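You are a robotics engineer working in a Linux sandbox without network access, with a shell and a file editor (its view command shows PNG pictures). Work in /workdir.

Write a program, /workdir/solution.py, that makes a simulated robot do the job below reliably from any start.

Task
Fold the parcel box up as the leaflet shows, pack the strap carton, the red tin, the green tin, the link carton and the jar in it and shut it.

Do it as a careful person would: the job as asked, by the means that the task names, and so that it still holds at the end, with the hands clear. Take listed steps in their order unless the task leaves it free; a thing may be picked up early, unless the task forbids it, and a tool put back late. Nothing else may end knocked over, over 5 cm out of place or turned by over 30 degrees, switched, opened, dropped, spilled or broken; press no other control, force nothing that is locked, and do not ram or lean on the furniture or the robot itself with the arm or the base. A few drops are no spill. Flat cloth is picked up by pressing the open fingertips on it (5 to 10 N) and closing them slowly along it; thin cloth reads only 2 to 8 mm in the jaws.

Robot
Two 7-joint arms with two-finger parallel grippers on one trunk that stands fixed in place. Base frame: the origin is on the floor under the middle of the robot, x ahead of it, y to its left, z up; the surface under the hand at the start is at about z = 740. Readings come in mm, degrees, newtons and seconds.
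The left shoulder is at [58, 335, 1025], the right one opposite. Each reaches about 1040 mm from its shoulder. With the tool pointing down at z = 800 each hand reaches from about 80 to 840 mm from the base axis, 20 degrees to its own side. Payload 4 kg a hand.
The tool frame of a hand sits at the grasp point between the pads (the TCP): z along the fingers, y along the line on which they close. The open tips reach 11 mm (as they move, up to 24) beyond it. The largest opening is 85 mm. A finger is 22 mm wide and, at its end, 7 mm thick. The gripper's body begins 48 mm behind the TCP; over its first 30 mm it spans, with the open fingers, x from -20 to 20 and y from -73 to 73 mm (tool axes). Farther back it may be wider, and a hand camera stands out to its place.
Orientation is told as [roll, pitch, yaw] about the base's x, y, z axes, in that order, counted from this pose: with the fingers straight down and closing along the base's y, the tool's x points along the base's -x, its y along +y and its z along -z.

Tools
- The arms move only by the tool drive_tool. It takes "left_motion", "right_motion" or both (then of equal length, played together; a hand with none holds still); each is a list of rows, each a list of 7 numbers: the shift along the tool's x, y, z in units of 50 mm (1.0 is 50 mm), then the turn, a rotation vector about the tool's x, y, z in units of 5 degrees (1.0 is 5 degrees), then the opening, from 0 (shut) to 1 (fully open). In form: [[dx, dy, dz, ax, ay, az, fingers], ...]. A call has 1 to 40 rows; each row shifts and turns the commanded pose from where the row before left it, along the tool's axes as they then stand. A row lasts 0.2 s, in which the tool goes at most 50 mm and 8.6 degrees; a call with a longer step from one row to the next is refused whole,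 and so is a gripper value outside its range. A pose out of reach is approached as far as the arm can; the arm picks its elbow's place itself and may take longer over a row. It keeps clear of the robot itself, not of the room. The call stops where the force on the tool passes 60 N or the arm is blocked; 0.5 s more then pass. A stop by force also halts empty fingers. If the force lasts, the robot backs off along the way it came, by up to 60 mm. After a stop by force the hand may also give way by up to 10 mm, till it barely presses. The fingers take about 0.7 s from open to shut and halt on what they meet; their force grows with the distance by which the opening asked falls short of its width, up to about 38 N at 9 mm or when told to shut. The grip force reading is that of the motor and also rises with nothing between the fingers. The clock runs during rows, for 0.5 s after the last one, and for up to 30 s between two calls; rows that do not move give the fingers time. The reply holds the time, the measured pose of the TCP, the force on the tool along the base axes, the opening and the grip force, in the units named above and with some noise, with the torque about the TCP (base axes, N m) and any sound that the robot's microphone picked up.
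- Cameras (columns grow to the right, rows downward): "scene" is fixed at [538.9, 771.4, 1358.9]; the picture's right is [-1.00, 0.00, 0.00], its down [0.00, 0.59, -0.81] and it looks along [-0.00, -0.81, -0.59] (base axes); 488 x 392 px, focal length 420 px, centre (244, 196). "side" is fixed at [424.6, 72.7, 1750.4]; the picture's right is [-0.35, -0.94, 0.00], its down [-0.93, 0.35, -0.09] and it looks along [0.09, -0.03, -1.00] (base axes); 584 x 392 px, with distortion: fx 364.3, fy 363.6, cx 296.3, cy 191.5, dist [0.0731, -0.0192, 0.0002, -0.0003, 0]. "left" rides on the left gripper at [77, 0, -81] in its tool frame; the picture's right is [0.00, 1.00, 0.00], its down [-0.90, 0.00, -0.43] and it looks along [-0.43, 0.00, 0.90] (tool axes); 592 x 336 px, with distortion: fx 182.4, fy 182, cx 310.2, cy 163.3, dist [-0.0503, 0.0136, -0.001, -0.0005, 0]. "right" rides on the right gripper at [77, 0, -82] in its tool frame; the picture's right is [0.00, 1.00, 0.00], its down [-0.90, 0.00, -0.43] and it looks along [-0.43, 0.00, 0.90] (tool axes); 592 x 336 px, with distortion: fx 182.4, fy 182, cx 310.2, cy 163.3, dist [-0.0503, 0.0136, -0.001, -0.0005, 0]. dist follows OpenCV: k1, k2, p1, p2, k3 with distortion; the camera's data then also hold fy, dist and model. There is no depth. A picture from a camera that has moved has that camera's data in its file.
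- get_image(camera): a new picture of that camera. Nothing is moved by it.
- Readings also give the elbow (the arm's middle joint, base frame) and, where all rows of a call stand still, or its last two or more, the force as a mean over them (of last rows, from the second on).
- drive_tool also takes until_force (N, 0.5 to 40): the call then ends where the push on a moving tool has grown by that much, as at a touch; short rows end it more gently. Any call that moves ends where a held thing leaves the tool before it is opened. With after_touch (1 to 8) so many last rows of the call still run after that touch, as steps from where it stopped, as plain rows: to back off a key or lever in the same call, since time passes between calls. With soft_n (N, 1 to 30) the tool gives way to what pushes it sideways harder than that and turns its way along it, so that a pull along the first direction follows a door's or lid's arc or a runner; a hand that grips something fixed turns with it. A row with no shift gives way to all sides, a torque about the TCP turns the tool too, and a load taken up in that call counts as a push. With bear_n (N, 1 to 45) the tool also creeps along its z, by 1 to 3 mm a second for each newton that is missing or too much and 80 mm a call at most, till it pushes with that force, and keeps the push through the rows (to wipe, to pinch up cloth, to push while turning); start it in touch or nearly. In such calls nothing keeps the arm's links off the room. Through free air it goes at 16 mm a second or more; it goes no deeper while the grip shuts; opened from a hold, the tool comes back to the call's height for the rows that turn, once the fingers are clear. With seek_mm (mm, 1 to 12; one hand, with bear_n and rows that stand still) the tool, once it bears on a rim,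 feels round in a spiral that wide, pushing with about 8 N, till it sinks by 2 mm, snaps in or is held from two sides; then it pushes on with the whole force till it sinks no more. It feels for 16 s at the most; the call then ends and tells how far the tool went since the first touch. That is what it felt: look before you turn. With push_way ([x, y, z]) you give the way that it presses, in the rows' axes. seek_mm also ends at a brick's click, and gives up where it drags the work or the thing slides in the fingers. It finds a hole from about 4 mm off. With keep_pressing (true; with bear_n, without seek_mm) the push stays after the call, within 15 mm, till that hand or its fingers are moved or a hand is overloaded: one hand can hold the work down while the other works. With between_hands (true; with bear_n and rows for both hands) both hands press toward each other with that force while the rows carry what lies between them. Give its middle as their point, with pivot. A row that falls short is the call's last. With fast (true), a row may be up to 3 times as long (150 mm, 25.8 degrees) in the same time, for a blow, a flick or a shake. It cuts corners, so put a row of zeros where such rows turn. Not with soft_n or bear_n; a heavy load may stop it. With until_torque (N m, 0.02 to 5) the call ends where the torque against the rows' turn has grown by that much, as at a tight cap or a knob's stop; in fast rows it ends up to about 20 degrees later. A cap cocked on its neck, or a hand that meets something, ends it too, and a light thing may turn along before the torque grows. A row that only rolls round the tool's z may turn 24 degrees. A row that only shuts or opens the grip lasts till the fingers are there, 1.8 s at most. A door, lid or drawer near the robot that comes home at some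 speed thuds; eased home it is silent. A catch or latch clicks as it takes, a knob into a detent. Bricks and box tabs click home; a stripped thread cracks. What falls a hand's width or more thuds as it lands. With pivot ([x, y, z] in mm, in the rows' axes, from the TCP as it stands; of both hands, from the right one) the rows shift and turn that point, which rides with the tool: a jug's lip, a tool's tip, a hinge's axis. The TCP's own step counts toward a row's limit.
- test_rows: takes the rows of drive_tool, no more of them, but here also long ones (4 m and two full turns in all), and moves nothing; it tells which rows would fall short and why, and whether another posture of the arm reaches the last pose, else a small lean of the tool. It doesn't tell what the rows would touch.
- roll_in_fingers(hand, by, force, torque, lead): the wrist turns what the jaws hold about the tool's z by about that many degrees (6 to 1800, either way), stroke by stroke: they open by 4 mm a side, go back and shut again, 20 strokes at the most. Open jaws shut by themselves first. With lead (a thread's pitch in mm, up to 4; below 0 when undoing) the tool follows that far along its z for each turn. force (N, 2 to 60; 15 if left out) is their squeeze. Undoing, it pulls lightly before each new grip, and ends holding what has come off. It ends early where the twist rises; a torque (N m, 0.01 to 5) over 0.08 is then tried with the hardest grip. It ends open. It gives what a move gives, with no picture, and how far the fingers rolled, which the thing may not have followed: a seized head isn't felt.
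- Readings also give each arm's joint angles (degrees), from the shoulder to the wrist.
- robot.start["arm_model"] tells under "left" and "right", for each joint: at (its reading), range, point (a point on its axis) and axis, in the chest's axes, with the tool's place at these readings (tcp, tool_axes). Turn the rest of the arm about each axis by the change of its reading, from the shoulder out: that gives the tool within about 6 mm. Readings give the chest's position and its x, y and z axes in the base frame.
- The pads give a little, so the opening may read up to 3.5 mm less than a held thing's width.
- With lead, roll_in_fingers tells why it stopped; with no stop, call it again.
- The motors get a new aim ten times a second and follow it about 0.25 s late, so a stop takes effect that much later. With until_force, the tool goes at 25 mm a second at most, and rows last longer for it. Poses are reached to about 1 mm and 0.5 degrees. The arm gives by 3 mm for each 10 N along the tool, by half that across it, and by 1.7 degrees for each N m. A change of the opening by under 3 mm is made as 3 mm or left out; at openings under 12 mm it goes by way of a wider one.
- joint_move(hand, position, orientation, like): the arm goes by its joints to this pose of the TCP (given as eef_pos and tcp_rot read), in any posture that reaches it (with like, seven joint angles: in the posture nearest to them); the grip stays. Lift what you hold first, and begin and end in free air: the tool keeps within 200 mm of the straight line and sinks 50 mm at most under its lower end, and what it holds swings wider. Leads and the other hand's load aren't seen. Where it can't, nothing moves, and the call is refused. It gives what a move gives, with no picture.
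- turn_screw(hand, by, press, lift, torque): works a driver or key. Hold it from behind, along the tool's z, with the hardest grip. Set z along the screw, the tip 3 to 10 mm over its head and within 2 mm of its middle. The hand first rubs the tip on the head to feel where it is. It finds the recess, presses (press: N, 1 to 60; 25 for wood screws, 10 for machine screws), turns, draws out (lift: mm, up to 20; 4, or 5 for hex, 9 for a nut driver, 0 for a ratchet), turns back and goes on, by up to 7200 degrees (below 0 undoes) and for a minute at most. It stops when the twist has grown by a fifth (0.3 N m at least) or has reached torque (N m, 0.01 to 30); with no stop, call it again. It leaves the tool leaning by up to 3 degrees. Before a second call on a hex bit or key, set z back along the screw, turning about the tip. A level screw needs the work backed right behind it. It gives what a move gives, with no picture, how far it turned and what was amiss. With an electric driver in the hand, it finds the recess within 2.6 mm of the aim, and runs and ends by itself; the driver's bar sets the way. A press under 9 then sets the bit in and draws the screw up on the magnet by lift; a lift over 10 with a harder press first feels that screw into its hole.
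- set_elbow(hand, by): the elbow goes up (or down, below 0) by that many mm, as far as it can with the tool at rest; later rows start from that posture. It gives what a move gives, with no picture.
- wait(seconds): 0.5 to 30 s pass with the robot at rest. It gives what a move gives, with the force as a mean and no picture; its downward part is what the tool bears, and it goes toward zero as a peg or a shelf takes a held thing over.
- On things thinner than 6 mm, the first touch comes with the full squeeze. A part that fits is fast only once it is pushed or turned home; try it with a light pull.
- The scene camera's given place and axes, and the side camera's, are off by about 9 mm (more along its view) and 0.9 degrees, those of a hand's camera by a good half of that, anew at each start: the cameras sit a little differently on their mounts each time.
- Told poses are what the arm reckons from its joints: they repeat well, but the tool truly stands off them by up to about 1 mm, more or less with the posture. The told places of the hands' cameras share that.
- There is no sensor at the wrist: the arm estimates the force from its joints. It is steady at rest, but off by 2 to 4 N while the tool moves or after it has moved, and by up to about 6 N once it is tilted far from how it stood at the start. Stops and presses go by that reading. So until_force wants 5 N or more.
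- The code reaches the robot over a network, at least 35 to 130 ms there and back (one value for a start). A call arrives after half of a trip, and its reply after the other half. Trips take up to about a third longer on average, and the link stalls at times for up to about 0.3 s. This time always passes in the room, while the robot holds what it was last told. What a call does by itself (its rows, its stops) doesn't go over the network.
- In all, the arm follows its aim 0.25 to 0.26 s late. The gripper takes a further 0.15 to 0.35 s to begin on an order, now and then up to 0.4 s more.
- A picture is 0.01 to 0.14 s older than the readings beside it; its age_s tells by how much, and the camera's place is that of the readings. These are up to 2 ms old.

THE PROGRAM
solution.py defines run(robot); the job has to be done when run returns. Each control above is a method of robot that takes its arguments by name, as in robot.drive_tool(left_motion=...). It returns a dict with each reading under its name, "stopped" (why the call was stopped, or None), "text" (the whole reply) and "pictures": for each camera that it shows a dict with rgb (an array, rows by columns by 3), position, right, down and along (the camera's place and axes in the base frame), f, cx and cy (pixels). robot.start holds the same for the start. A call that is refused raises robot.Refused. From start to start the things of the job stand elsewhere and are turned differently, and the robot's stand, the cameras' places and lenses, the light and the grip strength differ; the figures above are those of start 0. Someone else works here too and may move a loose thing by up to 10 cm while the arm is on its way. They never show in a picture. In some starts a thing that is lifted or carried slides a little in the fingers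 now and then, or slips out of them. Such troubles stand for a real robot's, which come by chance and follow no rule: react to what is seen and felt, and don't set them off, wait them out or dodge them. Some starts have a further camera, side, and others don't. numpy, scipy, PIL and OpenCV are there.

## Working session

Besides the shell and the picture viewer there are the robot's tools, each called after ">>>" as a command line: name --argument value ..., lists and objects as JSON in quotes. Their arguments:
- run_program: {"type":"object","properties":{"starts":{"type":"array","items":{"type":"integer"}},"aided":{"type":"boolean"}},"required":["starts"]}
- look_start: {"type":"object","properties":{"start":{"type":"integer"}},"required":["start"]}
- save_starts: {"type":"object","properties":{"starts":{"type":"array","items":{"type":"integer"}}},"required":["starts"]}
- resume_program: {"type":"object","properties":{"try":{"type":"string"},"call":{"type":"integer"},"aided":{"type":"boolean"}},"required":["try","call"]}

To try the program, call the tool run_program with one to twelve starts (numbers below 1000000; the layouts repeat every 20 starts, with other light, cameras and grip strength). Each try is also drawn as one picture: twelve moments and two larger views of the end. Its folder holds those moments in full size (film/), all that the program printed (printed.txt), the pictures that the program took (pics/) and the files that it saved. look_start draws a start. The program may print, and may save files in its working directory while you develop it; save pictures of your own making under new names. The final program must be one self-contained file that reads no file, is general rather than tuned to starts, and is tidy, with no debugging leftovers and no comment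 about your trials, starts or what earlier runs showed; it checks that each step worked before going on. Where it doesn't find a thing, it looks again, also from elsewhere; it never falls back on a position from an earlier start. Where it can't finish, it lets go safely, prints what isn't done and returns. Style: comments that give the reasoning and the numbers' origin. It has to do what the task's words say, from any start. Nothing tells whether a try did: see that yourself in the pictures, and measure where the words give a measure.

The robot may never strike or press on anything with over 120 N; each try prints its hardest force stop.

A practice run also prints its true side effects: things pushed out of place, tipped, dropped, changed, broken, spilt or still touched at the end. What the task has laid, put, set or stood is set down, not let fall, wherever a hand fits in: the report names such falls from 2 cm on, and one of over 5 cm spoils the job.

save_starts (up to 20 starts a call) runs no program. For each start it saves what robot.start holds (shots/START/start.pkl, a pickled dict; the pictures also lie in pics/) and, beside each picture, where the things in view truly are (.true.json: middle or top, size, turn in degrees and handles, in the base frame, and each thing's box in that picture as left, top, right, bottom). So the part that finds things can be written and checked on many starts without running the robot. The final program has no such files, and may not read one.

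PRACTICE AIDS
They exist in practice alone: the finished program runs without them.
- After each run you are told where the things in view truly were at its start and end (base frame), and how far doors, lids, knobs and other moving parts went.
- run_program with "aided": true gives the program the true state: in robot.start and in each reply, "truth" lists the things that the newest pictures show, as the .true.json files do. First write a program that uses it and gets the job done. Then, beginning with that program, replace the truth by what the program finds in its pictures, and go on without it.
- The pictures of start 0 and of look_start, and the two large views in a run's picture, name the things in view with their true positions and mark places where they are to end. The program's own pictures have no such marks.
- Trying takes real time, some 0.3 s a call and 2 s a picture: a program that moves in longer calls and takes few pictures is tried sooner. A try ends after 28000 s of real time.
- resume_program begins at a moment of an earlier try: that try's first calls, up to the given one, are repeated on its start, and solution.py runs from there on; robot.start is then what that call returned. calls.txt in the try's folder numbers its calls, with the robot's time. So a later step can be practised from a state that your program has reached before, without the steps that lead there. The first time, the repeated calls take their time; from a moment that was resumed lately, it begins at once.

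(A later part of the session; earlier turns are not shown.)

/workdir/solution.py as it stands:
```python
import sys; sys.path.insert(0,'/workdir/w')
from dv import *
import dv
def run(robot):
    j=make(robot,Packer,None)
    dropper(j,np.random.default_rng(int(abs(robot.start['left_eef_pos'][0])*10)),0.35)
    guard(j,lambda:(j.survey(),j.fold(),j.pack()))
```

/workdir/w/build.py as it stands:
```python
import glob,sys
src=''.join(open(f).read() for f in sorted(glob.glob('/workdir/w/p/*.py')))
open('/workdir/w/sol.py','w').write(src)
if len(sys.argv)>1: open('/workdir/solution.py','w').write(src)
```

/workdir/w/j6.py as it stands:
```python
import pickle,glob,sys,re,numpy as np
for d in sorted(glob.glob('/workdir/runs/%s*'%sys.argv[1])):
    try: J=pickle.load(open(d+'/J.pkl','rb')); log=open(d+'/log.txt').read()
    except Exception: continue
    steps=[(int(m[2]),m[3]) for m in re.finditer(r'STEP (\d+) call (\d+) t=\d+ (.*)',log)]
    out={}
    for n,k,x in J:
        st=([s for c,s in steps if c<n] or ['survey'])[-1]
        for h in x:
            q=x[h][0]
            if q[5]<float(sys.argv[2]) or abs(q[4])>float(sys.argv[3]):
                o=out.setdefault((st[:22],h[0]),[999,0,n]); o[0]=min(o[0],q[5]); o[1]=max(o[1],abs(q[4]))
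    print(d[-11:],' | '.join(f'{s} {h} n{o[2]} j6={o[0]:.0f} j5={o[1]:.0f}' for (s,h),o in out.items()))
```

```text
truly, at the start (base frame, mm): parcel box middle [355.0, 38.0, 741.0], turned -120.0 degrees; strap carton middle [539.0, 252.0, 749.0], turned -106.0 degrees; parcel box inside top [356.0, 37.0, 743.0], turned -120.0 degrees; red tin middle [262.0, 233.0, 752.0], turned 27.0 degrees; green tin middle [445.0, -305.0, 752.0], turned 179.0 degrees; link carton middle [365.0, -318.0, 749.0], turned 174.0 degrees; jar middle [378.0, -204.0, 754.0], turned -26.0 degrees; parcel box left back ear middle [496.0, 104.0, 741.0], turned to 0.0 degrees (shut 90.0, open 0.0); parcel box left side middle [419.0, 149.0, 741.0], turned to 0.0 degrees (shut 90.0, open 0.0); parcel box left lid wing middle [569.0, 51.0, 741.0], turned to 0.0 degrees (shut 90.0, open 0.0); parcel box left front ear middle [338.0, 195.0, 741.0], turned to -0.0 degrees (shut 90.0, open 0.0); parcel box right lid wing middle [451.0, -154.0, 741.0], turned to 0.0 degrees (shut 90.0, open 0.0); parcel box back wall middle [433.0, -7.0, 741.0], turned to -0.0 degrees (shut 90.0, open 0.0); parcel box lid middle [507.0, -50.0, 741.0], turned to -0.0 degrees (shut 90.0, open 0.0); parcel box right back ear middle [369.0, -118.0, 741.0], turned to 0.0 degrees (shut 90.0, open 0.0); parcel box front wall middle [276.0, 84.0, 741.0], turned to -0.0 degrees (shut 90.0, open 0.0)
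truly, at the end (base frame, mm): parcel box middle [404.0, -9.0, 741.0], turned -92.0 degrees; strap carton middle [381.0, 31.0, 752.0], turned 88.0 degrees; parcel box inside top [406.0, -9.0, 743.0], turned -92.0 degrees; red tin middle [430.0, 39.0, 755.0], turned 55.0 degrees; green tin middle [432.0, -60.0, 755.0], turned -92.0 degrees; link carton middle [376.0, -60.0, 757.0], turned 178.0 degrees; jar middle [437.0, -11.0, 757.0], turned 32.0 degrees; tail strap middle [327.0, 511.0, 759.0], turned -90.0 degrees; dish middle [430.0, 475.0, 747.0], turned -90.0 degrees; buckle strap middle [283.0, 513.0, 759.0], turned -90.0 degrees; strap rest middle [305.0, 510.0, 748.0], turned -90.0 degrees; sanding block middle [310.0, 640.0, 751.0], turned -10.0 degrees; deep steel case middle [422.0, 700.0, 768.0], turned -90.0 degrees; watch leaflet middle [604.0, 680.0, 873.0], turned -90.0 degrees; parcel box right side middle [400.0, -115.0, 763.0], turned to 89.6 degrees (shut 90.0, open 0.0); parcel box right lid wing middle [405.0, -110.0, 766.0], turned to 92.8 degrees (shut 90.0, open 0.0)
truly, parts that move: parcel box left back ear turns from 90 (shut) to 0 (open) degrees: 0 at the start, -35.9 to 141.5 on the way, 89.3 at the end; parcel box left side turns from 90 (shut) to 0 (open) degrees: 0 at the start, 0 to 148.5 on the way, 89.6 at the end; parcel box left lid wing turns from 90 (shut) to 0 (open) degrees: 0 at the start, 0 to 160 on the way, 92.7 at the end; parcel box left front ear turns from 90 (shut) to 0 (open) degrees: -0 at the start, -35.9 to 141.5 on the way, 89.5 at the end; parcel box right lid wing turns from 90 (shut) to 0 (open) degrees: 0 at the start, 0 to 160.1 on the way, 92.8 at the end; parcel box back wall turns from 90 (shut)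 to 0 (open) degrees: -0 at the start, -0.3 to 90.6 on the way, 50.3 at the end; parcel box lid turns from 90 (shut) to 0 (open) degrees: -0 at the start, -0.4 to 94.8 on the way, 94.8 at the end; parcel box right back ear turns from 90 (shut) to 0 (open) degrees: 0 at the start, -32.3 to 145 on the way, 89.3 at the end
packing the green tin: dropped
packing the link carton: dropped
packing the link carton: there was no room for the fingers

start 111: the program ran to its end; ended at 1536 s after 659 calls; force stops 0; side effects: none; picture: runs/148_start111/film.png
truly, at the start (base frame, mm): parcel box middle [403.0, -50.0, 741.0], turned -83.0 degrees; strap carton middle [607.0, 264.0, 749.0], turned -27.0 degrees; parcel box inside top [405.0, -50.0, 743.0], turned -83.0 degrees; red tin middle [355.0, 199.0, 752.0], turned -120.0 degrees; green tin middle [524.0, -319.0, 752.0], turned 33.0 degrees; link carton middle [449.0, -342.0, 749.0], turned 2.0 degrees; jar middle [585.0, -223.0, 754.0], turned 131.0 degrees; parcel box left back ear middle [477.0, 88.0, 741.0], turned to 0.0 degrees (shut 90.0, open 0.0); parcel box right back ear middle [509.0, -165.0, 741.0], turned to 0.0 degrees (shut 90.0, open 0.0); parcel box left side middle [387.0, 77.0, 741.0], turned to 0.0 degrees (shut 90.0, open 0.0); parcel box right side middle [419.0, -177.0, 741.0], turned to 0.0 degrees (shut 90.0, open 0.0); parcel box right lid wing middle [596.0, -144.0, 741.0], turned to 0.0 degrees (shut 90.0, open 0.0); parcel box left lid wing middle [566.0, 90.0, 741.0], turned to 0.0 degrees (shut 90.0, open 0.0); parcel box back wall middle [493.0, -38.0, 741.0], turned to -0.0 degrees (shut 90.0, open 0.0); parcel box left front ear middle [295.0, 66.0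, 741.0], turned to 0.0 degrees (shut 90.0, open 0.0); parcel box lid middle [578.0, -28.0, 741.0], turned to -0.0 degrees (shut 90.0, open 0.0)
truly, at the end (base frame, mm): parcel box middle [422.0, 9.0, 741.0], turned -87.0 degrees; strap carton middle [398.0, 50.0, 752.0], turned -86.0 degrees; parcel box inside top [423.0, 10.0, 743.0], turned -87.0 degrees; red tin middle [444.0, 61.0, 755.0], turned -89.0 degrees; green tin middle [450.0, -39.0, 755.0], turned -42.0 degrees; link carton middle [397.0, -43.0, 752.0], turned 3.0 degrees; jar middle [454.0, 11.0, 757.0], turned -150.0 degrees; tail strap middle [377.0, 461.0, 759.0], turned -90.0 degrees; buckle strap middle [333.0, 463.0, 759.0], turned -90.0 degrees; strap rest middle [355.0, 460.0, 748.0], turned -90.0 degrees; dish middle [480.0, 425.0, 747.0], turned -90.0 degrees; sanding block middle [360.0, 590.0, 751.0], turned -10.0 degrees; deep steel case middle [472.0, 650.0, 768.0], turned -90.0 degrees; watch leaflet middle [653.0, 630.0, 873.0], turned -90.0 degrees; parcel box left side middle [416.0, 116.0, 763.0], turned to 90.1 degrees (shut 90.0, open 0.0); parcel box left lid wing middle [422.0, 111.0, 765.0], turned to 92.2 degrees (shut 90.0, open 0.0)
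truly, parts that move: parcel box left back ear turns from 90 (shut) to 0 (open) degrees: 0 at the start, -29.4 to 145.4 on the way, 89.4 at the end; parcel box right back ear turns from 90 (shut) to 0 (open) degrees: 0 at the start, -42.8 to 143.5 on the way, 89.3 at the end; parcel box left side turns from 90 (shut) to 0 (open) degrees: 0 at the start, 0 to 147 on the way, 90.1 at the end; parcel box right side turns from 90 (shut) to 0 (open) degrees: 0 at the start, 0 to 150.2 on the way, 89.8 at the end; parcel box right lid wing turns from 90 (shut) to 0 (open) degrees: 0 at the start, 0 to 159.9 on the way, 92.9 at the end; parcel box left lid wing turns from 90 (shut) to 0 (open) degrees: 0 at the start, 0 to 158.5 on the way, 92.2 at the end; parcel box back wall turns from 90 (shut) to 0 (open) degrees: -0 at the start, -0.1 to 90.6 on the way, 87.3 at the end; parcel box left front ear turns from 90 (shut) to 0 (open) degrees: 0 at the start, -29.5 to 142 on the way, 89.5 at the end
packing the red tin: dropped
packing the green tin: dropped

start 112: the program ran to its end; ended at 1435 s after 612 calls; force stops 0; side effects: none; picture: runs/148_start112/film.png
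truly, at the start (base frame, mm): parcel box middle [468.0, -69.0, 741.0], turned -103.0 degrees; strap carton middle [521.0, 269.0, 749.0], turned -131.0 degrees; parcel box inside top [470.0, -69.0, 743.0], turned -103.0 degrees; red tin middle [356.0, 176.0, 752.0], turned 164.0 degrees; green tin middle [452.0, -285.0, 752.0], turned -26.0 degrees; link carton middle [545.0, -327.0, 749.0], turned 117.0 degrees; jar middle [733.0, -258.0, 754.0], turned 27.0 degrees; parcel box left front ear middle [407.0, 77.0, 741.0], turned to -0.0 degrees (shut 90.0, open 0.0); parcel box left side middle [498.0, 56.0, 741.0], turned to 0.0 degrees (shut 90.0, open 0.0); parcel box left back ear middle [585.0, 35.0, 741.0], turned to 0.0 degrees (shut 90.0, open 0.0); parcel box front wall middle [380.0, -48.0, 741.0], turned to -0.0 degrees (shut 90.0, open 0.0); parcel box wall top middle [356.0, -42.0, 741.0], turned to -0.0 degrees (shut 90.0, open 0.0); parcel box right side middle [439.0, -193.0, 741.0], turned to 0.0 degrees (shut 90.0, open 0.0); parcel box right back ear middle [526.0, -214.0, 741.0], turned to 0.0 degrees (shut 90.0, open 0.0); parcel box inner wall middle [332.0, -36.0, 741.0], turned to -0.0 degrees (shut 90.0, open 0.0); parcel box back wall middle [556.0, -90.0, 741.0], turned to -0.0 degrees (shut 90.0, open 0.0)
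truly, at the end (base frame, mm): parcel box middle [412.0, 5.0, 741.0], turned -87.0 degrees; strap carton middle [386.0, 41.0, 752.0], turned 94.0 degrees; parcel box inside top [414.0, 5.0, 743.0], turned -87.0 degrees; red tin middle [434.0, 56.0, 755.0], turned -162.0 degrees; green tin middle [441.0, -42.0, 755.0], turned -23.0 degrees; link carton middle [388.0, -49.0, 752.0], turned -176.0 degrees; jar middle [445.0, 10.0, 757.0], turned -17.0 degrees; buckle strap middle [383.0, 463.0, 759.0], turned -90.0 degrees; tail strap middle [427.0, 461.0, 759.0], turned -90.0 degrees; strap rest middle [405.0, 460.0, 748.0], turned -90.0 degrees; sanding block middle [410.0, 590.0, 751.0], turned -10.0 degrees; dish middle [530.0, 425.0, 747.0], turned -90.0 degrees; deep steel case middle [522.0, 650.0, 768.0], turned -90.0 degrees; parcel box left side middle [406.0, 111.0, 763.0], turned to 89.7 degrees (shut 90.0, open 0.0); parcel box left lid wing middle [411.0, 107.0, 765.0], turned to 90.0 degrees (shut 90.0, open 0.0); watch leaflet middle [703.0, 630.0, 873.0], turned -90.0 degrees
truly, parts that move: parcel box left front ear turns from 90 (shut) to 0 (open) degrees: -0 at the start, -27.9 to 143 on the way, 89.5 at the end; parcel box left side turns from 90 (shut) to 0 (open) degrees: 0 at the start, 0 to 146.5 on the way, 89.7 at the end; parcel box left back ear turns from 90 (shut) to 0 (open) degrees: 0 at the start, -27.9 to 141.6 on the way, 89.3 at the end; parcel box front wall turns from 90 (shut) to 0 (open) degrees: -0 at the start, -0.1 to 90.7 on the way, 89.3 at the end; parcel box wall top turns from 90 (shut) to 0 (open) degrees: -0 at the start, -0 to 98.6 on the way, 89.6 at the end; parcel box right side turns from 90 (shut) to 0 (open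) degrees: 0 at the start, 0 to 151.7 on the way, 89.6 at the end; parcel box right back ear turns from 90 (shut) to 0 (open) degrees: 0 at the start, -48.4 to 141.9 on the way, 89.3 at the end; parcel box inner wall turns from 90 (shut) to 0 (open) degrees: -0 at the start, -0 to 108.9 on the way, 89.4 at the end
packing the jar: dropped

start 113: the program ran to its end; ended at 1704 s after 697 calls; force stops 0; side effects: none; picture: runs/148_start113/film.png
truly, at the start (base frame, mm): parcel box middle [447.0, 92.0, 741.0], turned -106.0 degrees; strap carton middle [428.0, 341.0, 749.0], turned 60.0 degrees; parcel box inside top [449.0, 91.0, 743.0], turned -106.0 degrees; red tin middle [657.0, 237.0, 752.0], turned -70.0 degrees; green tin middle [421.0, -151.0, 752.0], turned 57.0 degrees; link carton middle [337.0, -172.0, 749.0], turned -33.0 degrees; jar middle [465.0, -226.0, 754.0], turned 37.0 degrees; parcel box right back ear middle [498.0, -56.0, 741.0], turned to 0.0 degrees (shut 90.0, open 0.0); parcel box right lid wing middle [586.0, -71.0, 741.0], turned to 0.0 degrees (shut 90.0, open 0.0); parcel box left side middle [482.0, 215.0, 741.0], turned to 0.0 degrees (shut 90.0, open 0.0); parcel box right side middle [411.0, -32.0, 741.0], turned to 0.0 degrees (shut 90.0, open 0.0); parcel box left front ear middle [393.0, 240.0, 741.0], turned to -0.0 degrees (shut 90.0, open 0.0); parcel box left back ear middle [569.0, 190.0, 741.0], turned to 0.0 degrees (shut 90.0, open 0.0); parcel box lid middle [616.0, 43.0, 741.0], turned to 0.0 degrees (shut 90.0, open 0.0); parcel box back wall middle [534.0, 66.0, 741.0], turned to -0.0 degrees (shut 90.0, open 0.0); parcel box lid flap middle [694.0, 20.0, 741.0], turned to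 0.0 degrees (shut 90.0, open 0.0)
truly, at the end (base frame, mm): parcel box middle [427.0, 12.0, 741.0], turned -85.0 degrees; strap carton middle [401.0, 49.0, 752.0], turned -84.0 degrees; parcel box inside top [429.0, 12.0, 743.0], turned -85.0 degrees; red tin middle [449.0, 64.0, 755.0], turned -16.0 degrees; green tin middle [457.0, -36.0, 755.0], turned 2.0 degrees; link carton middle [406.0, -41.0, 752.0], turned 5.0 degrees; jar middle [459.0, 10.0, 757.0], turned -42.0 degrees; tail strap middle [377.0, 511.0, 759.0], turned -90.0 degrees; buckle strap middle [333.0, 513.0, 759.0], turned -90.0 degrees; strap rest middle [355.0, 510.0, 748.0], turned -90.0 degrees; dish middle [480.0, 475.0, 747.0], turned -90.0 degrees; sanding block middle [360.0, 640.0, 751.0], turned -10.0 degrees; deep steel case middle [472.0, 700.0, 768.0], turned -90.0 degrees; watch leaflet middle [653.0, 680.0, 873.0], turned -90.0 degrees; parcel box left side middle [419.0, 118.0, 763.0], turned to 89.8 degrees (shut 90.0, open 0.0); parcel box left lid wing middle [424.0, 114.0, 766.0], turned to 90.5 degrees (shut 90.0, open 0.0)
truly, parts that move: parcel box right back ear turns from 90 (shut) to 0 (open) degrees: 0 at the start, -27.9 to 143.8 on the way, 89.3 at the end; parcel box right lid wing turns from 90 (shut) to 0 (open) degrees: 0 at the start, 0 to 157.2 on the way, 91.3 at the end; parcel box left side turns from 90 (shut) to 0 (open) degrees: 0 at the start, 0 to 147.7 on the way, 89.8 at the end; parcel box right side turns from 90 (shut) to 0 (open) degrees: 0 at the start, 0 to 146.5 on the way, 89.7 at the end; parcel box left front ear turns from 90 (shut) to 0 (open) degrees: -0 at the start, -32.7 to 140.6 on the way, 89.5 at the end; parcel box left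 back ear turns from 90 (shut) to 0 (open) degrees: 0 at the start, -32.7 to 144 on the way, 89.3 at the end; parcel box lid turns from 90 (shut) to 0 (open) degrees: 0 at the start, -0.5 to 95.2 on the way, 95.2 at the end; parcel box back wall turns from 90 (shut) to 0 (open) degrees: -0 at the start, -0.2 to 90.6 on the way, 87.2 at the end
packing the red tin: dropped
packing the jar: dropped
packing the jar: there was no room for the fingers

start 114: the program ran to its end; ended at 1891 s after 803 calls; force stops 0; side effects: none; picture: runs/148_start114/film.png
truly, at the start (base frame, mm): parcel box middle [450.0, 6.0, 741.0], turned -77.0 degrees; strap carton middle [335.0, 326.0, 749.0], turned 93.0 degrees; parcel box inside top [452.0, 7.0, 743.0], turned -77.0 degrees; red tin middle [504.0, 238.0, 752.0], turned -92.0 degrees; green tin middle [542.0, -335.0, 752.0], turned -51.0 degrees; link carton middle [437.0, -252.0, 749.0], turned -9.0 degrees; jar middle [436.0, -362.0, 754.0], turned -96.0 degrees; parcel box left side middle [422.0, 131.0, 741.0], turned to 0.0 degrees (shut 90.0, open 0.0); parcel box right front ear middle [388.0, -139.0, 741.0], turned to -0.0 degrees (shut 90.0, open 0.0); parcel box left back ear middle [510.0, 151.0, 741.0], turned to 0.0 degrees (shut 90.0, open 0.0); parcel box right side middle [478.0, -119.0, 741.0], turned to 0.0 degrees (shut 90.0, open 0.0); parcel box left front ear middle [331.0, 111.0, 741.0], turned to -0.0 degrees (shut 90.0, open 0.0); parcel box right back ear middle [566.0, -99.0, 741.0], turned to 0.0 degrees (shut 90.0, open 0.0); parcel box left lid wing middle [599.0, 161.0, 741.0], turned to 0.0 degrees (shut 90.0, open 0.0); parcel box back wall middle [539.0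, 26.0, 741.0], turned to -0.0 degrees (shut 90.0, open 0.0); parcel box front wall middle [361.0, -14.0, 741.0], turned to -0.0 degrees (shut 90.0, open 0.0)
truly, at the end (base frame, mm): parcel box middle [413.0, 19.0, 741.0], turned -92.0 degrees; strap carton middle [390.0, 59.0, 752.0], turned 88.0 degrees; parcel box inside top [415.0, 19.0, 743.0], turned -92.0 degrees; red tin middle [440.0, 67.0, 755.0], turned -79.0 degrees; green tin middle [437.0, -33.0, 755.0], turned 121.0 degrees; link carton middle [380.0, -31.0, 757.0], turned 88.0 degrees; jar middle [445.0, 19.0, 757.0], turned -8.0 degrees; tail strap middle [377.0, 461.0, 759.0], turned -90.0 degrees; buckle strap middle [333.0, 463.0, 759.0], turned -90.0 degrees; strap rest middle [355.0, 460.0, 748.0], turned -90.0 degrees; dish middle [480.0, 425.0, 747.0], turned -90.0 degrees; sanding block middle [360.0, 590.0, 751.0], turned -10.0 degrees; deep steel case middle [472.0, 650.0, 768.0], turned -90.0 degrees; watch leaflet middle [653.0, 630.0, 873.0], turned -90.0 degrees; parcel box left side middle [416.0, 125.0, 763.0], turned to 89.7 degrees (shut 90.0, open 0.0); parcel box left lid wing middle [421.0, 120.0, 765.0], turned to 93.2 degrees (shut 90.0, open 0.0)
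truly, parts that move: parcel box left side turns from 90 (shut) to 0 (open) degrees: 0 at the start, 0 to 146.9 on the way, 89.7 at the end; parcel box right front ear turns from 90 (shut) to 0 (open) degrees: -0 at the start, -27.9 to 142.1 on the way, 89.5 at the end; parcel box left back ear turns from 90 (shut) to 0 (open) degrees: 0 at the start, -29.2 to 143.3 on the way, 89.3 at the end; parcel box right side turns from 90 (shut) to 0 (open) degrees: 0 at the start, 0 to 146.6 on the way, 89.7 at the end; parcel box left front ear turns from 90 (shut) to 0 (open) degrees: -0 at the start, -29.2 to 141.9 on the way, 89.5 at the end; parcel box right back ear turns from 90 (shut) to 0 (open) degrees: 0 at the start, -27.9 to 144.9 on the way, 89.3 at the end; parcel box left lid wing turns from 90 (shut) to 0 (open) degrees: 0 at the start, 0 to 160.2 on the way, 93.2 at the end; parcel box back wall turns from 90 (shut) to 0 (open) degrees: -0 at the start, -0 to 90.6 on the way, 87.3 at the end
packing the strap carton: the fingers missed it
packing the strap carton: the fingers missed it
packing the strap carton: the fingers missed it
packing the strap carton: the fingers missed it
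packing the green tin: dropped
packing the link carton: dropped

start 115: the program ran to its end; ended at 1853 s after 794 calls; force stops 0; side effects: none; picture: runs/148_start115/film.png
truly, at the start (base frame, mm): parcel box middle [437.0, 57.0, 741.0], turned -95.0 degrees; strap carton middle [599.0, 278.0, 749.0], turned -159.0 degrees; parcel box inside top [439.0, 56.0, 743.0], turned -95.0 degrees; red tin middle [541.0, 365.0, 752.0], turned 39.0 degrees; green tin middle [501.0, -251.0, 752.0], turned 13.0 degrees; link carton middle [364.0, -200.0, 749.0], turned -8.0 degrees; jar middle [454.0, -135.0, 754.0], turned 7.0 degrees; parcel box right back ear middle [515.0, -79.0, 741.0], turned to 0.0 degrees (shut 90.0, open 0.0); parcel box left side middle [450.0, 184.0, 741.0], turned to 0.0 degrees (shut 90.0, open 0.0); parcel box left back ear middle [539.0, 175.0, 741.0], turned to 0.0 degrees (shut 90.0, open 0.0); parcel box right lid wing middle [604.0, -78.0, 741.0], turned to 0.0 degrees (shut 90.0, open 0.0); parcel box right side middle [425.0, -71.0, 741.0], turned to 0.0 degrees (shut 90.0, open 0.0); parcel box left front ear middle [357.0, 193.0, 741.0], turned to -0.0 degrees (shut 90.0, open 0.0); parcel box left lid wing middle [627.0, 157.0, 741.0], turned to 0.0 degrees (shut 90.0, open 0.0); parcel box back wall middle [528.0, 48.0, 741.0], turned to -0.0 degrees (shut 90.0, open 0.0); parcel box lid middle [613.0, 40.0, 741.0], turned to -0.0 degrees (shut 90.0, open 0.0)
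truly, at the end (base frame, mm): parcel box middle [431.0, 19.0, 741.0], turned -85.0 degrees; strap carton middle [405.0, 63.0, 752.0], turned 94.0 degrees; parcel box inside top [432.0, 20.0, 743.0], turned -85.0 degrees; red tin middle [451.0, 72.0, 755.0], turned 44.0 degrees; green tin middle [459.0, -28.0, 755.0], turned 62.0 degrees; link carton middle [406.0, -35.0, 752.0], turned 5.0 degrees; jar middle [461.0, 29.0, 757.0], turned 35.0 degrees; tail strap middle [377.0, 511.0, 759.0], turned -90.0 degrees; buckle strap middle [333.0, 513.0, 759.0], turned -90.0 degrees; strap rest middle [355.0, 510.0, 748.0], turned -90.0 degrees; dish middle [480.0, 475.0, 747.0], turned -90.0 degrees; sanding block middle [360.0, 640.0, 751.0], turned -10.0 degrees; deep steel case middle [472.0, 700.0, 768.0], turned -90.0 degrees; parcel box left side middle [422.0, 126.0, 763.0], turned to 89.6 degrees (shut 90.0, open 0.0); parcel box left lid wing middle [427.0, 122.0, 766.0], turned to 89.4 degrees (shut 90.0, open 0.0); watch leaflet middle [653.0, 680.0, 873.0], turned -90.0 degrees
truly, parts that move: parcel box right back ear turns from 90 (shut) to 0 (open) degrees: 0 at the start, -33.2 to 142.8 on the way, 89.3 at the end; parcel box left side turns from 90 (shut) to 0 (open) degrees: 0 at the start, 0 to 148.6 on the way, 89.6 at the end; parcel box left back ear turns from 90 (shut) to 0 (open) degrees: 0 at the start, -36.5 to 144.2 on the way, 89.3 at the end; parcel box right lid wing turns from 90 (shut) to 0 (open) degrees: 0 at the start, 0 to 159.2 on the way, 92.3 at the end; parcel box right side turns from 90 (shut) to 0 (open) degrees: 0 at the start, 0 to 147.8 on the way, 89.6 at the end; parcel box left front ear turns from 90 (shut) to 0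 (open) degrees: -0 at the start, -36.5 to 141.7 on the way, 89.5 at the end; parcel box left lid wing turns from 90 (shut) to 0 (open) degrees: 0 at the start, 0 to 154.4 on the way, 89.4 at the end; parcel box back wall turns from 90 (shut) to 0 (open) degrees: -0 at the start, -0.1 to 90.6 on the way, 87.2 at the end
packing the green tin: dropped
packing the green tin: there was no room for the fingers
packing the green tin: there was no room for the fingers
packing the green tin: it was not found
packing the jar: dropped
```

```bash
cd /workdir/w; ./lq 148 | grep -v "HITCH dropped\|RETRY 1\|^  pic.*share [01].[09]" | cut -c1-170; python3 j6.py 148 -25 60
```

```text
== /workdir/runs/148_start104
STEP 14 call 371 t=926 packing the strap carton []
  inbox pic67 True off [ 4.6 -0.2] 0 tilt 0
STEP 15 call 454 t=1117 packing the red tin []
  inbox pic85 False off [2.  2.2] 0 tilt 180
 RETRY 2
STEP 17 call 572 t=1380 packing the link carton []
 HITCH a finger came down on something ['line 1779, in stow', 'line 1696, in retrieve', 'line 1622, in seize']
 RETRY 2
 HITCH a finger came down on something ['line 1779, in stow', 'line 1696, in retrieve', 'line 1622, in seize']
 RETRY 3
 HITCH there was no room for the fingers ['line 1779, in stow']
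 RETRY 4
 HITCH it was not found ['line 1779, in stow']
 RETRY 5
 HITCH a finger came down on something ['line 1779, in stow', 'line 1696, in retrieve', 'line 1622, in seize']
 RETRY 6
 HITCH a finger came down on something ['line 1779, in stow', 'line 1696, in retrieve', 'line 1622, in seize']
 RETRY 7
 HITCH there was no room for the fingers ['line 1779, in stow']
 RETRY 8
 HITCH it was not found ['line 1779, in stow']
 RETRY 9
STEP 18 call 963 t=2324 packing the jar []
END 2633.0
== /workdir/runs/148_start105
STEP 15 call 397 t=955 packing the red tin []
STEP 18 call 506 t=1185 packing the jar []
   TXT 529 stopped in row 13 (right hand): the held thing left the tool; the commanded pose is now the measured one
 HITCH stopped in row 13 (right hand): the held thing left the tool; the commanded pose is now the measured one ['line 1756, in bring', 'line 1732, in carry', 'line 562, 
END 1516.2
== /workdir/runs/148_start106
STEP 15 call 391 t=948 packing the strap carton []
  inbox pic73 False off [-15.3  -1.7] 2 tilt 0
 RETRY 2
END 1516.3
== /workdir/runs/148_start107
STEP 15 call 393 t=962 packing the strap carton []
   TXT 461 stopped in row 4 (left hand): the held thing left the tool; the commanded pose is now the measured one
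 HITCH stopped in row 4 (left hand): the held thing left the tool; the commanded pose is now the measured one ['line 1780, in stow', 'line 1756, in bring', 'line 1729, in
 RETRY 2
  inbox pic88 False off [-6. -2.] 1 tilt 0
 RETRY 3
END 1609.4
== /workdir/runs/148_start108
STEP 14 call 374 t=912 packing the strap carton []
 HITCH a finger came down on something ['line 1779, in stow', 'line 1652, in pick', 'line 1622, in seize']
END 1357.6
== /workdir/runs/148_start109
STEP 1 call 25 t=69 folding a side [-1]
STEP 14 call 405 t=1006 packing the strap carton []
STEP 18 call 540 t=1289 packing the jar []
   TXT 549 stopped in row 14 (right hand): the held thing left the tool; the commanded pose is now the measured one
 HITCH stopped in row 14 (right hand): the held thing left the tool; the commanded pose is now the measured one ['line 1780, in stow', 'line 1756, in bring', 'line 1730, 
END 1592.6
== /workdir/runs/148_start110
STEP 16 call 426 t=1013 packing the green tin []
  inbox pic74 True off [-1.4  5.5] 0 tilt 0
STEP 17 call 491 t=1152 packing the link carton []
 HITCH there was no room for the fingers ['line 1779, in stow']
 RETRY 2
END 1578.4
== /workdir/runs/148_start111
STEP 15 call 403 t=966 packing the red tin []
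STEP 16 call 465 t=1094 packing the green tin []
  inbox pic88 False off [0.2 1.4] 0 tilt 180
 RETRY 2
END 1536.4
== /workdir/runs/148_start112
STEP 18 call 459 t=1066 packing the jar []
  inbox pic81 False off [-3.3  1.2] 0 tilt 180
 RETRY 2
END 1435.2
== /workdir/runs/148_start113
STEP 2 call 53 t=136 folding a side [1]
STEP 15 call 429 t=1062 packing the red tin []
STEP 18 call 529 t=1273 packing the jar []
 HITCH there was no room for the fingers ['line 1779, in stow']
 RETRY 2
STEP 19 call 636 t=1543 shutting the lid []
  pic118 n655 share 0.83 box [426.6   9.8] 274.6 err [-0.3 -0.6] -0.6 FE-=81(90) back=49 lid=38(35)
   TXT 663 stopped in row 4 (left hand): the held thing left the tool; the commanded pose is now the measured one
END 1703.9
== /workdir/runs/148_start114
STEP 14 call 373 t=906 packing the strap carton []
 HITCH the fingers missed it ['line 1779, in stow', 'line 1652, in pick']
 HITCH the fingers missed it ['line 1779, in stow', 'line 1696, in retrieve']
 RETRY 2
 HITCH the fingers missed it ['line 1779, in stow', 'line 1696, in retrieve']
 RETRY 3
 HITCH the fingers missed it ['line 1779, in stow', 'line 1696, in retrieve']
 RETRY 4
STEP 16 call 566 t=1340 packing the green tin []
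  inbox pic127 False off [-0.5  1.5] 0 tilt 180
 RETRY 2
STEP 17 call 658 t=1548 packing the link carton []
  pic157 n715 share 0.72 box [411.4  15.1] 267.3 err [-0.9  0.6] 0.7
END 1890.7
== /workdir/runs/148_start115
STEP 16 call 417 t=991 packing the green tin []
 HITCH there was no room for the fingers ['line 1779, in stow']
 RETRY 2
 HITCH there was no room for the fingers ['line 1779, in stow']
 RETRY 3
  inbox pic103 False off [-0.6 -0.4] 0 tilt 180
 RETRY 4
 HITCH it was not found ['line 1779, in stow']
 RETRY 5
STEP 18 call 669 t=1563 packing the jar []
  inbox pic157 True off [-5.3 -0.6] 0 tilt 0
END 1853.0
48_start104 folding the front [] l n180 j6=50 j5=68
48_start105 folding the front [] l n183 j6=48 j5=65 | shutting the lid [] l n589 j6=33 j5=71
48_start106 
48_start107 folding the front [] r n166 j6=-27 j5=64
48_start108 folding the front [] l n188 j6=32 j5=63
48_start109 
48_start110 folding the front [] l n188 j6=34 j5=70 | packing the link carto l n542 j6=32 j5=70 | shutting the lid [] l n621 j6=30 j5=68
48_start111 folding the front [] l n189 j6=35 j5=62 | shutting the lid [] r n602 j6=35 j5=66
48_start112 folding the front [] l n179 j6=48 j5=65
48_start113 packing the jar [] l n578 j6=35 j5=74 | shutting the lid [] r n641 j6=32 j5=61
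48_start114 folding the front [] r n188 j6=37 j5=64 | raising the back wall  l n256 j6=16 j5=67 | shutting the lid [] r n749 j6=20 j5=64
48_start115 packing the green tin  l n469 j6=20 j5=64
```

```bash
cd /workdir/w; cp -r p p_148; python3 build.py x; wc -l ../solution.py; awk 'length>120' ../solution.py | head; python3 -m pyflakes ../solution.py 2>&1 | head; ls /workdir /workdir/runs | tail -30
```

```text
1899 ../solution.py
python3.13: No module named pyflakes
141_start103
141_start122
141_start92
141_start93
141_start94
141_start95
141_start96
141_start97
141_start98
141_start99
142_start95
143_start122
143_start95
143_start99
144_start95
145_start122
146_start122
147_start99
148_start104
148_start105
148_start106
148_start107
148_start108
148_start109
148_start110
148_start111
148_start112
148_start113
148_start114
148_start115
```

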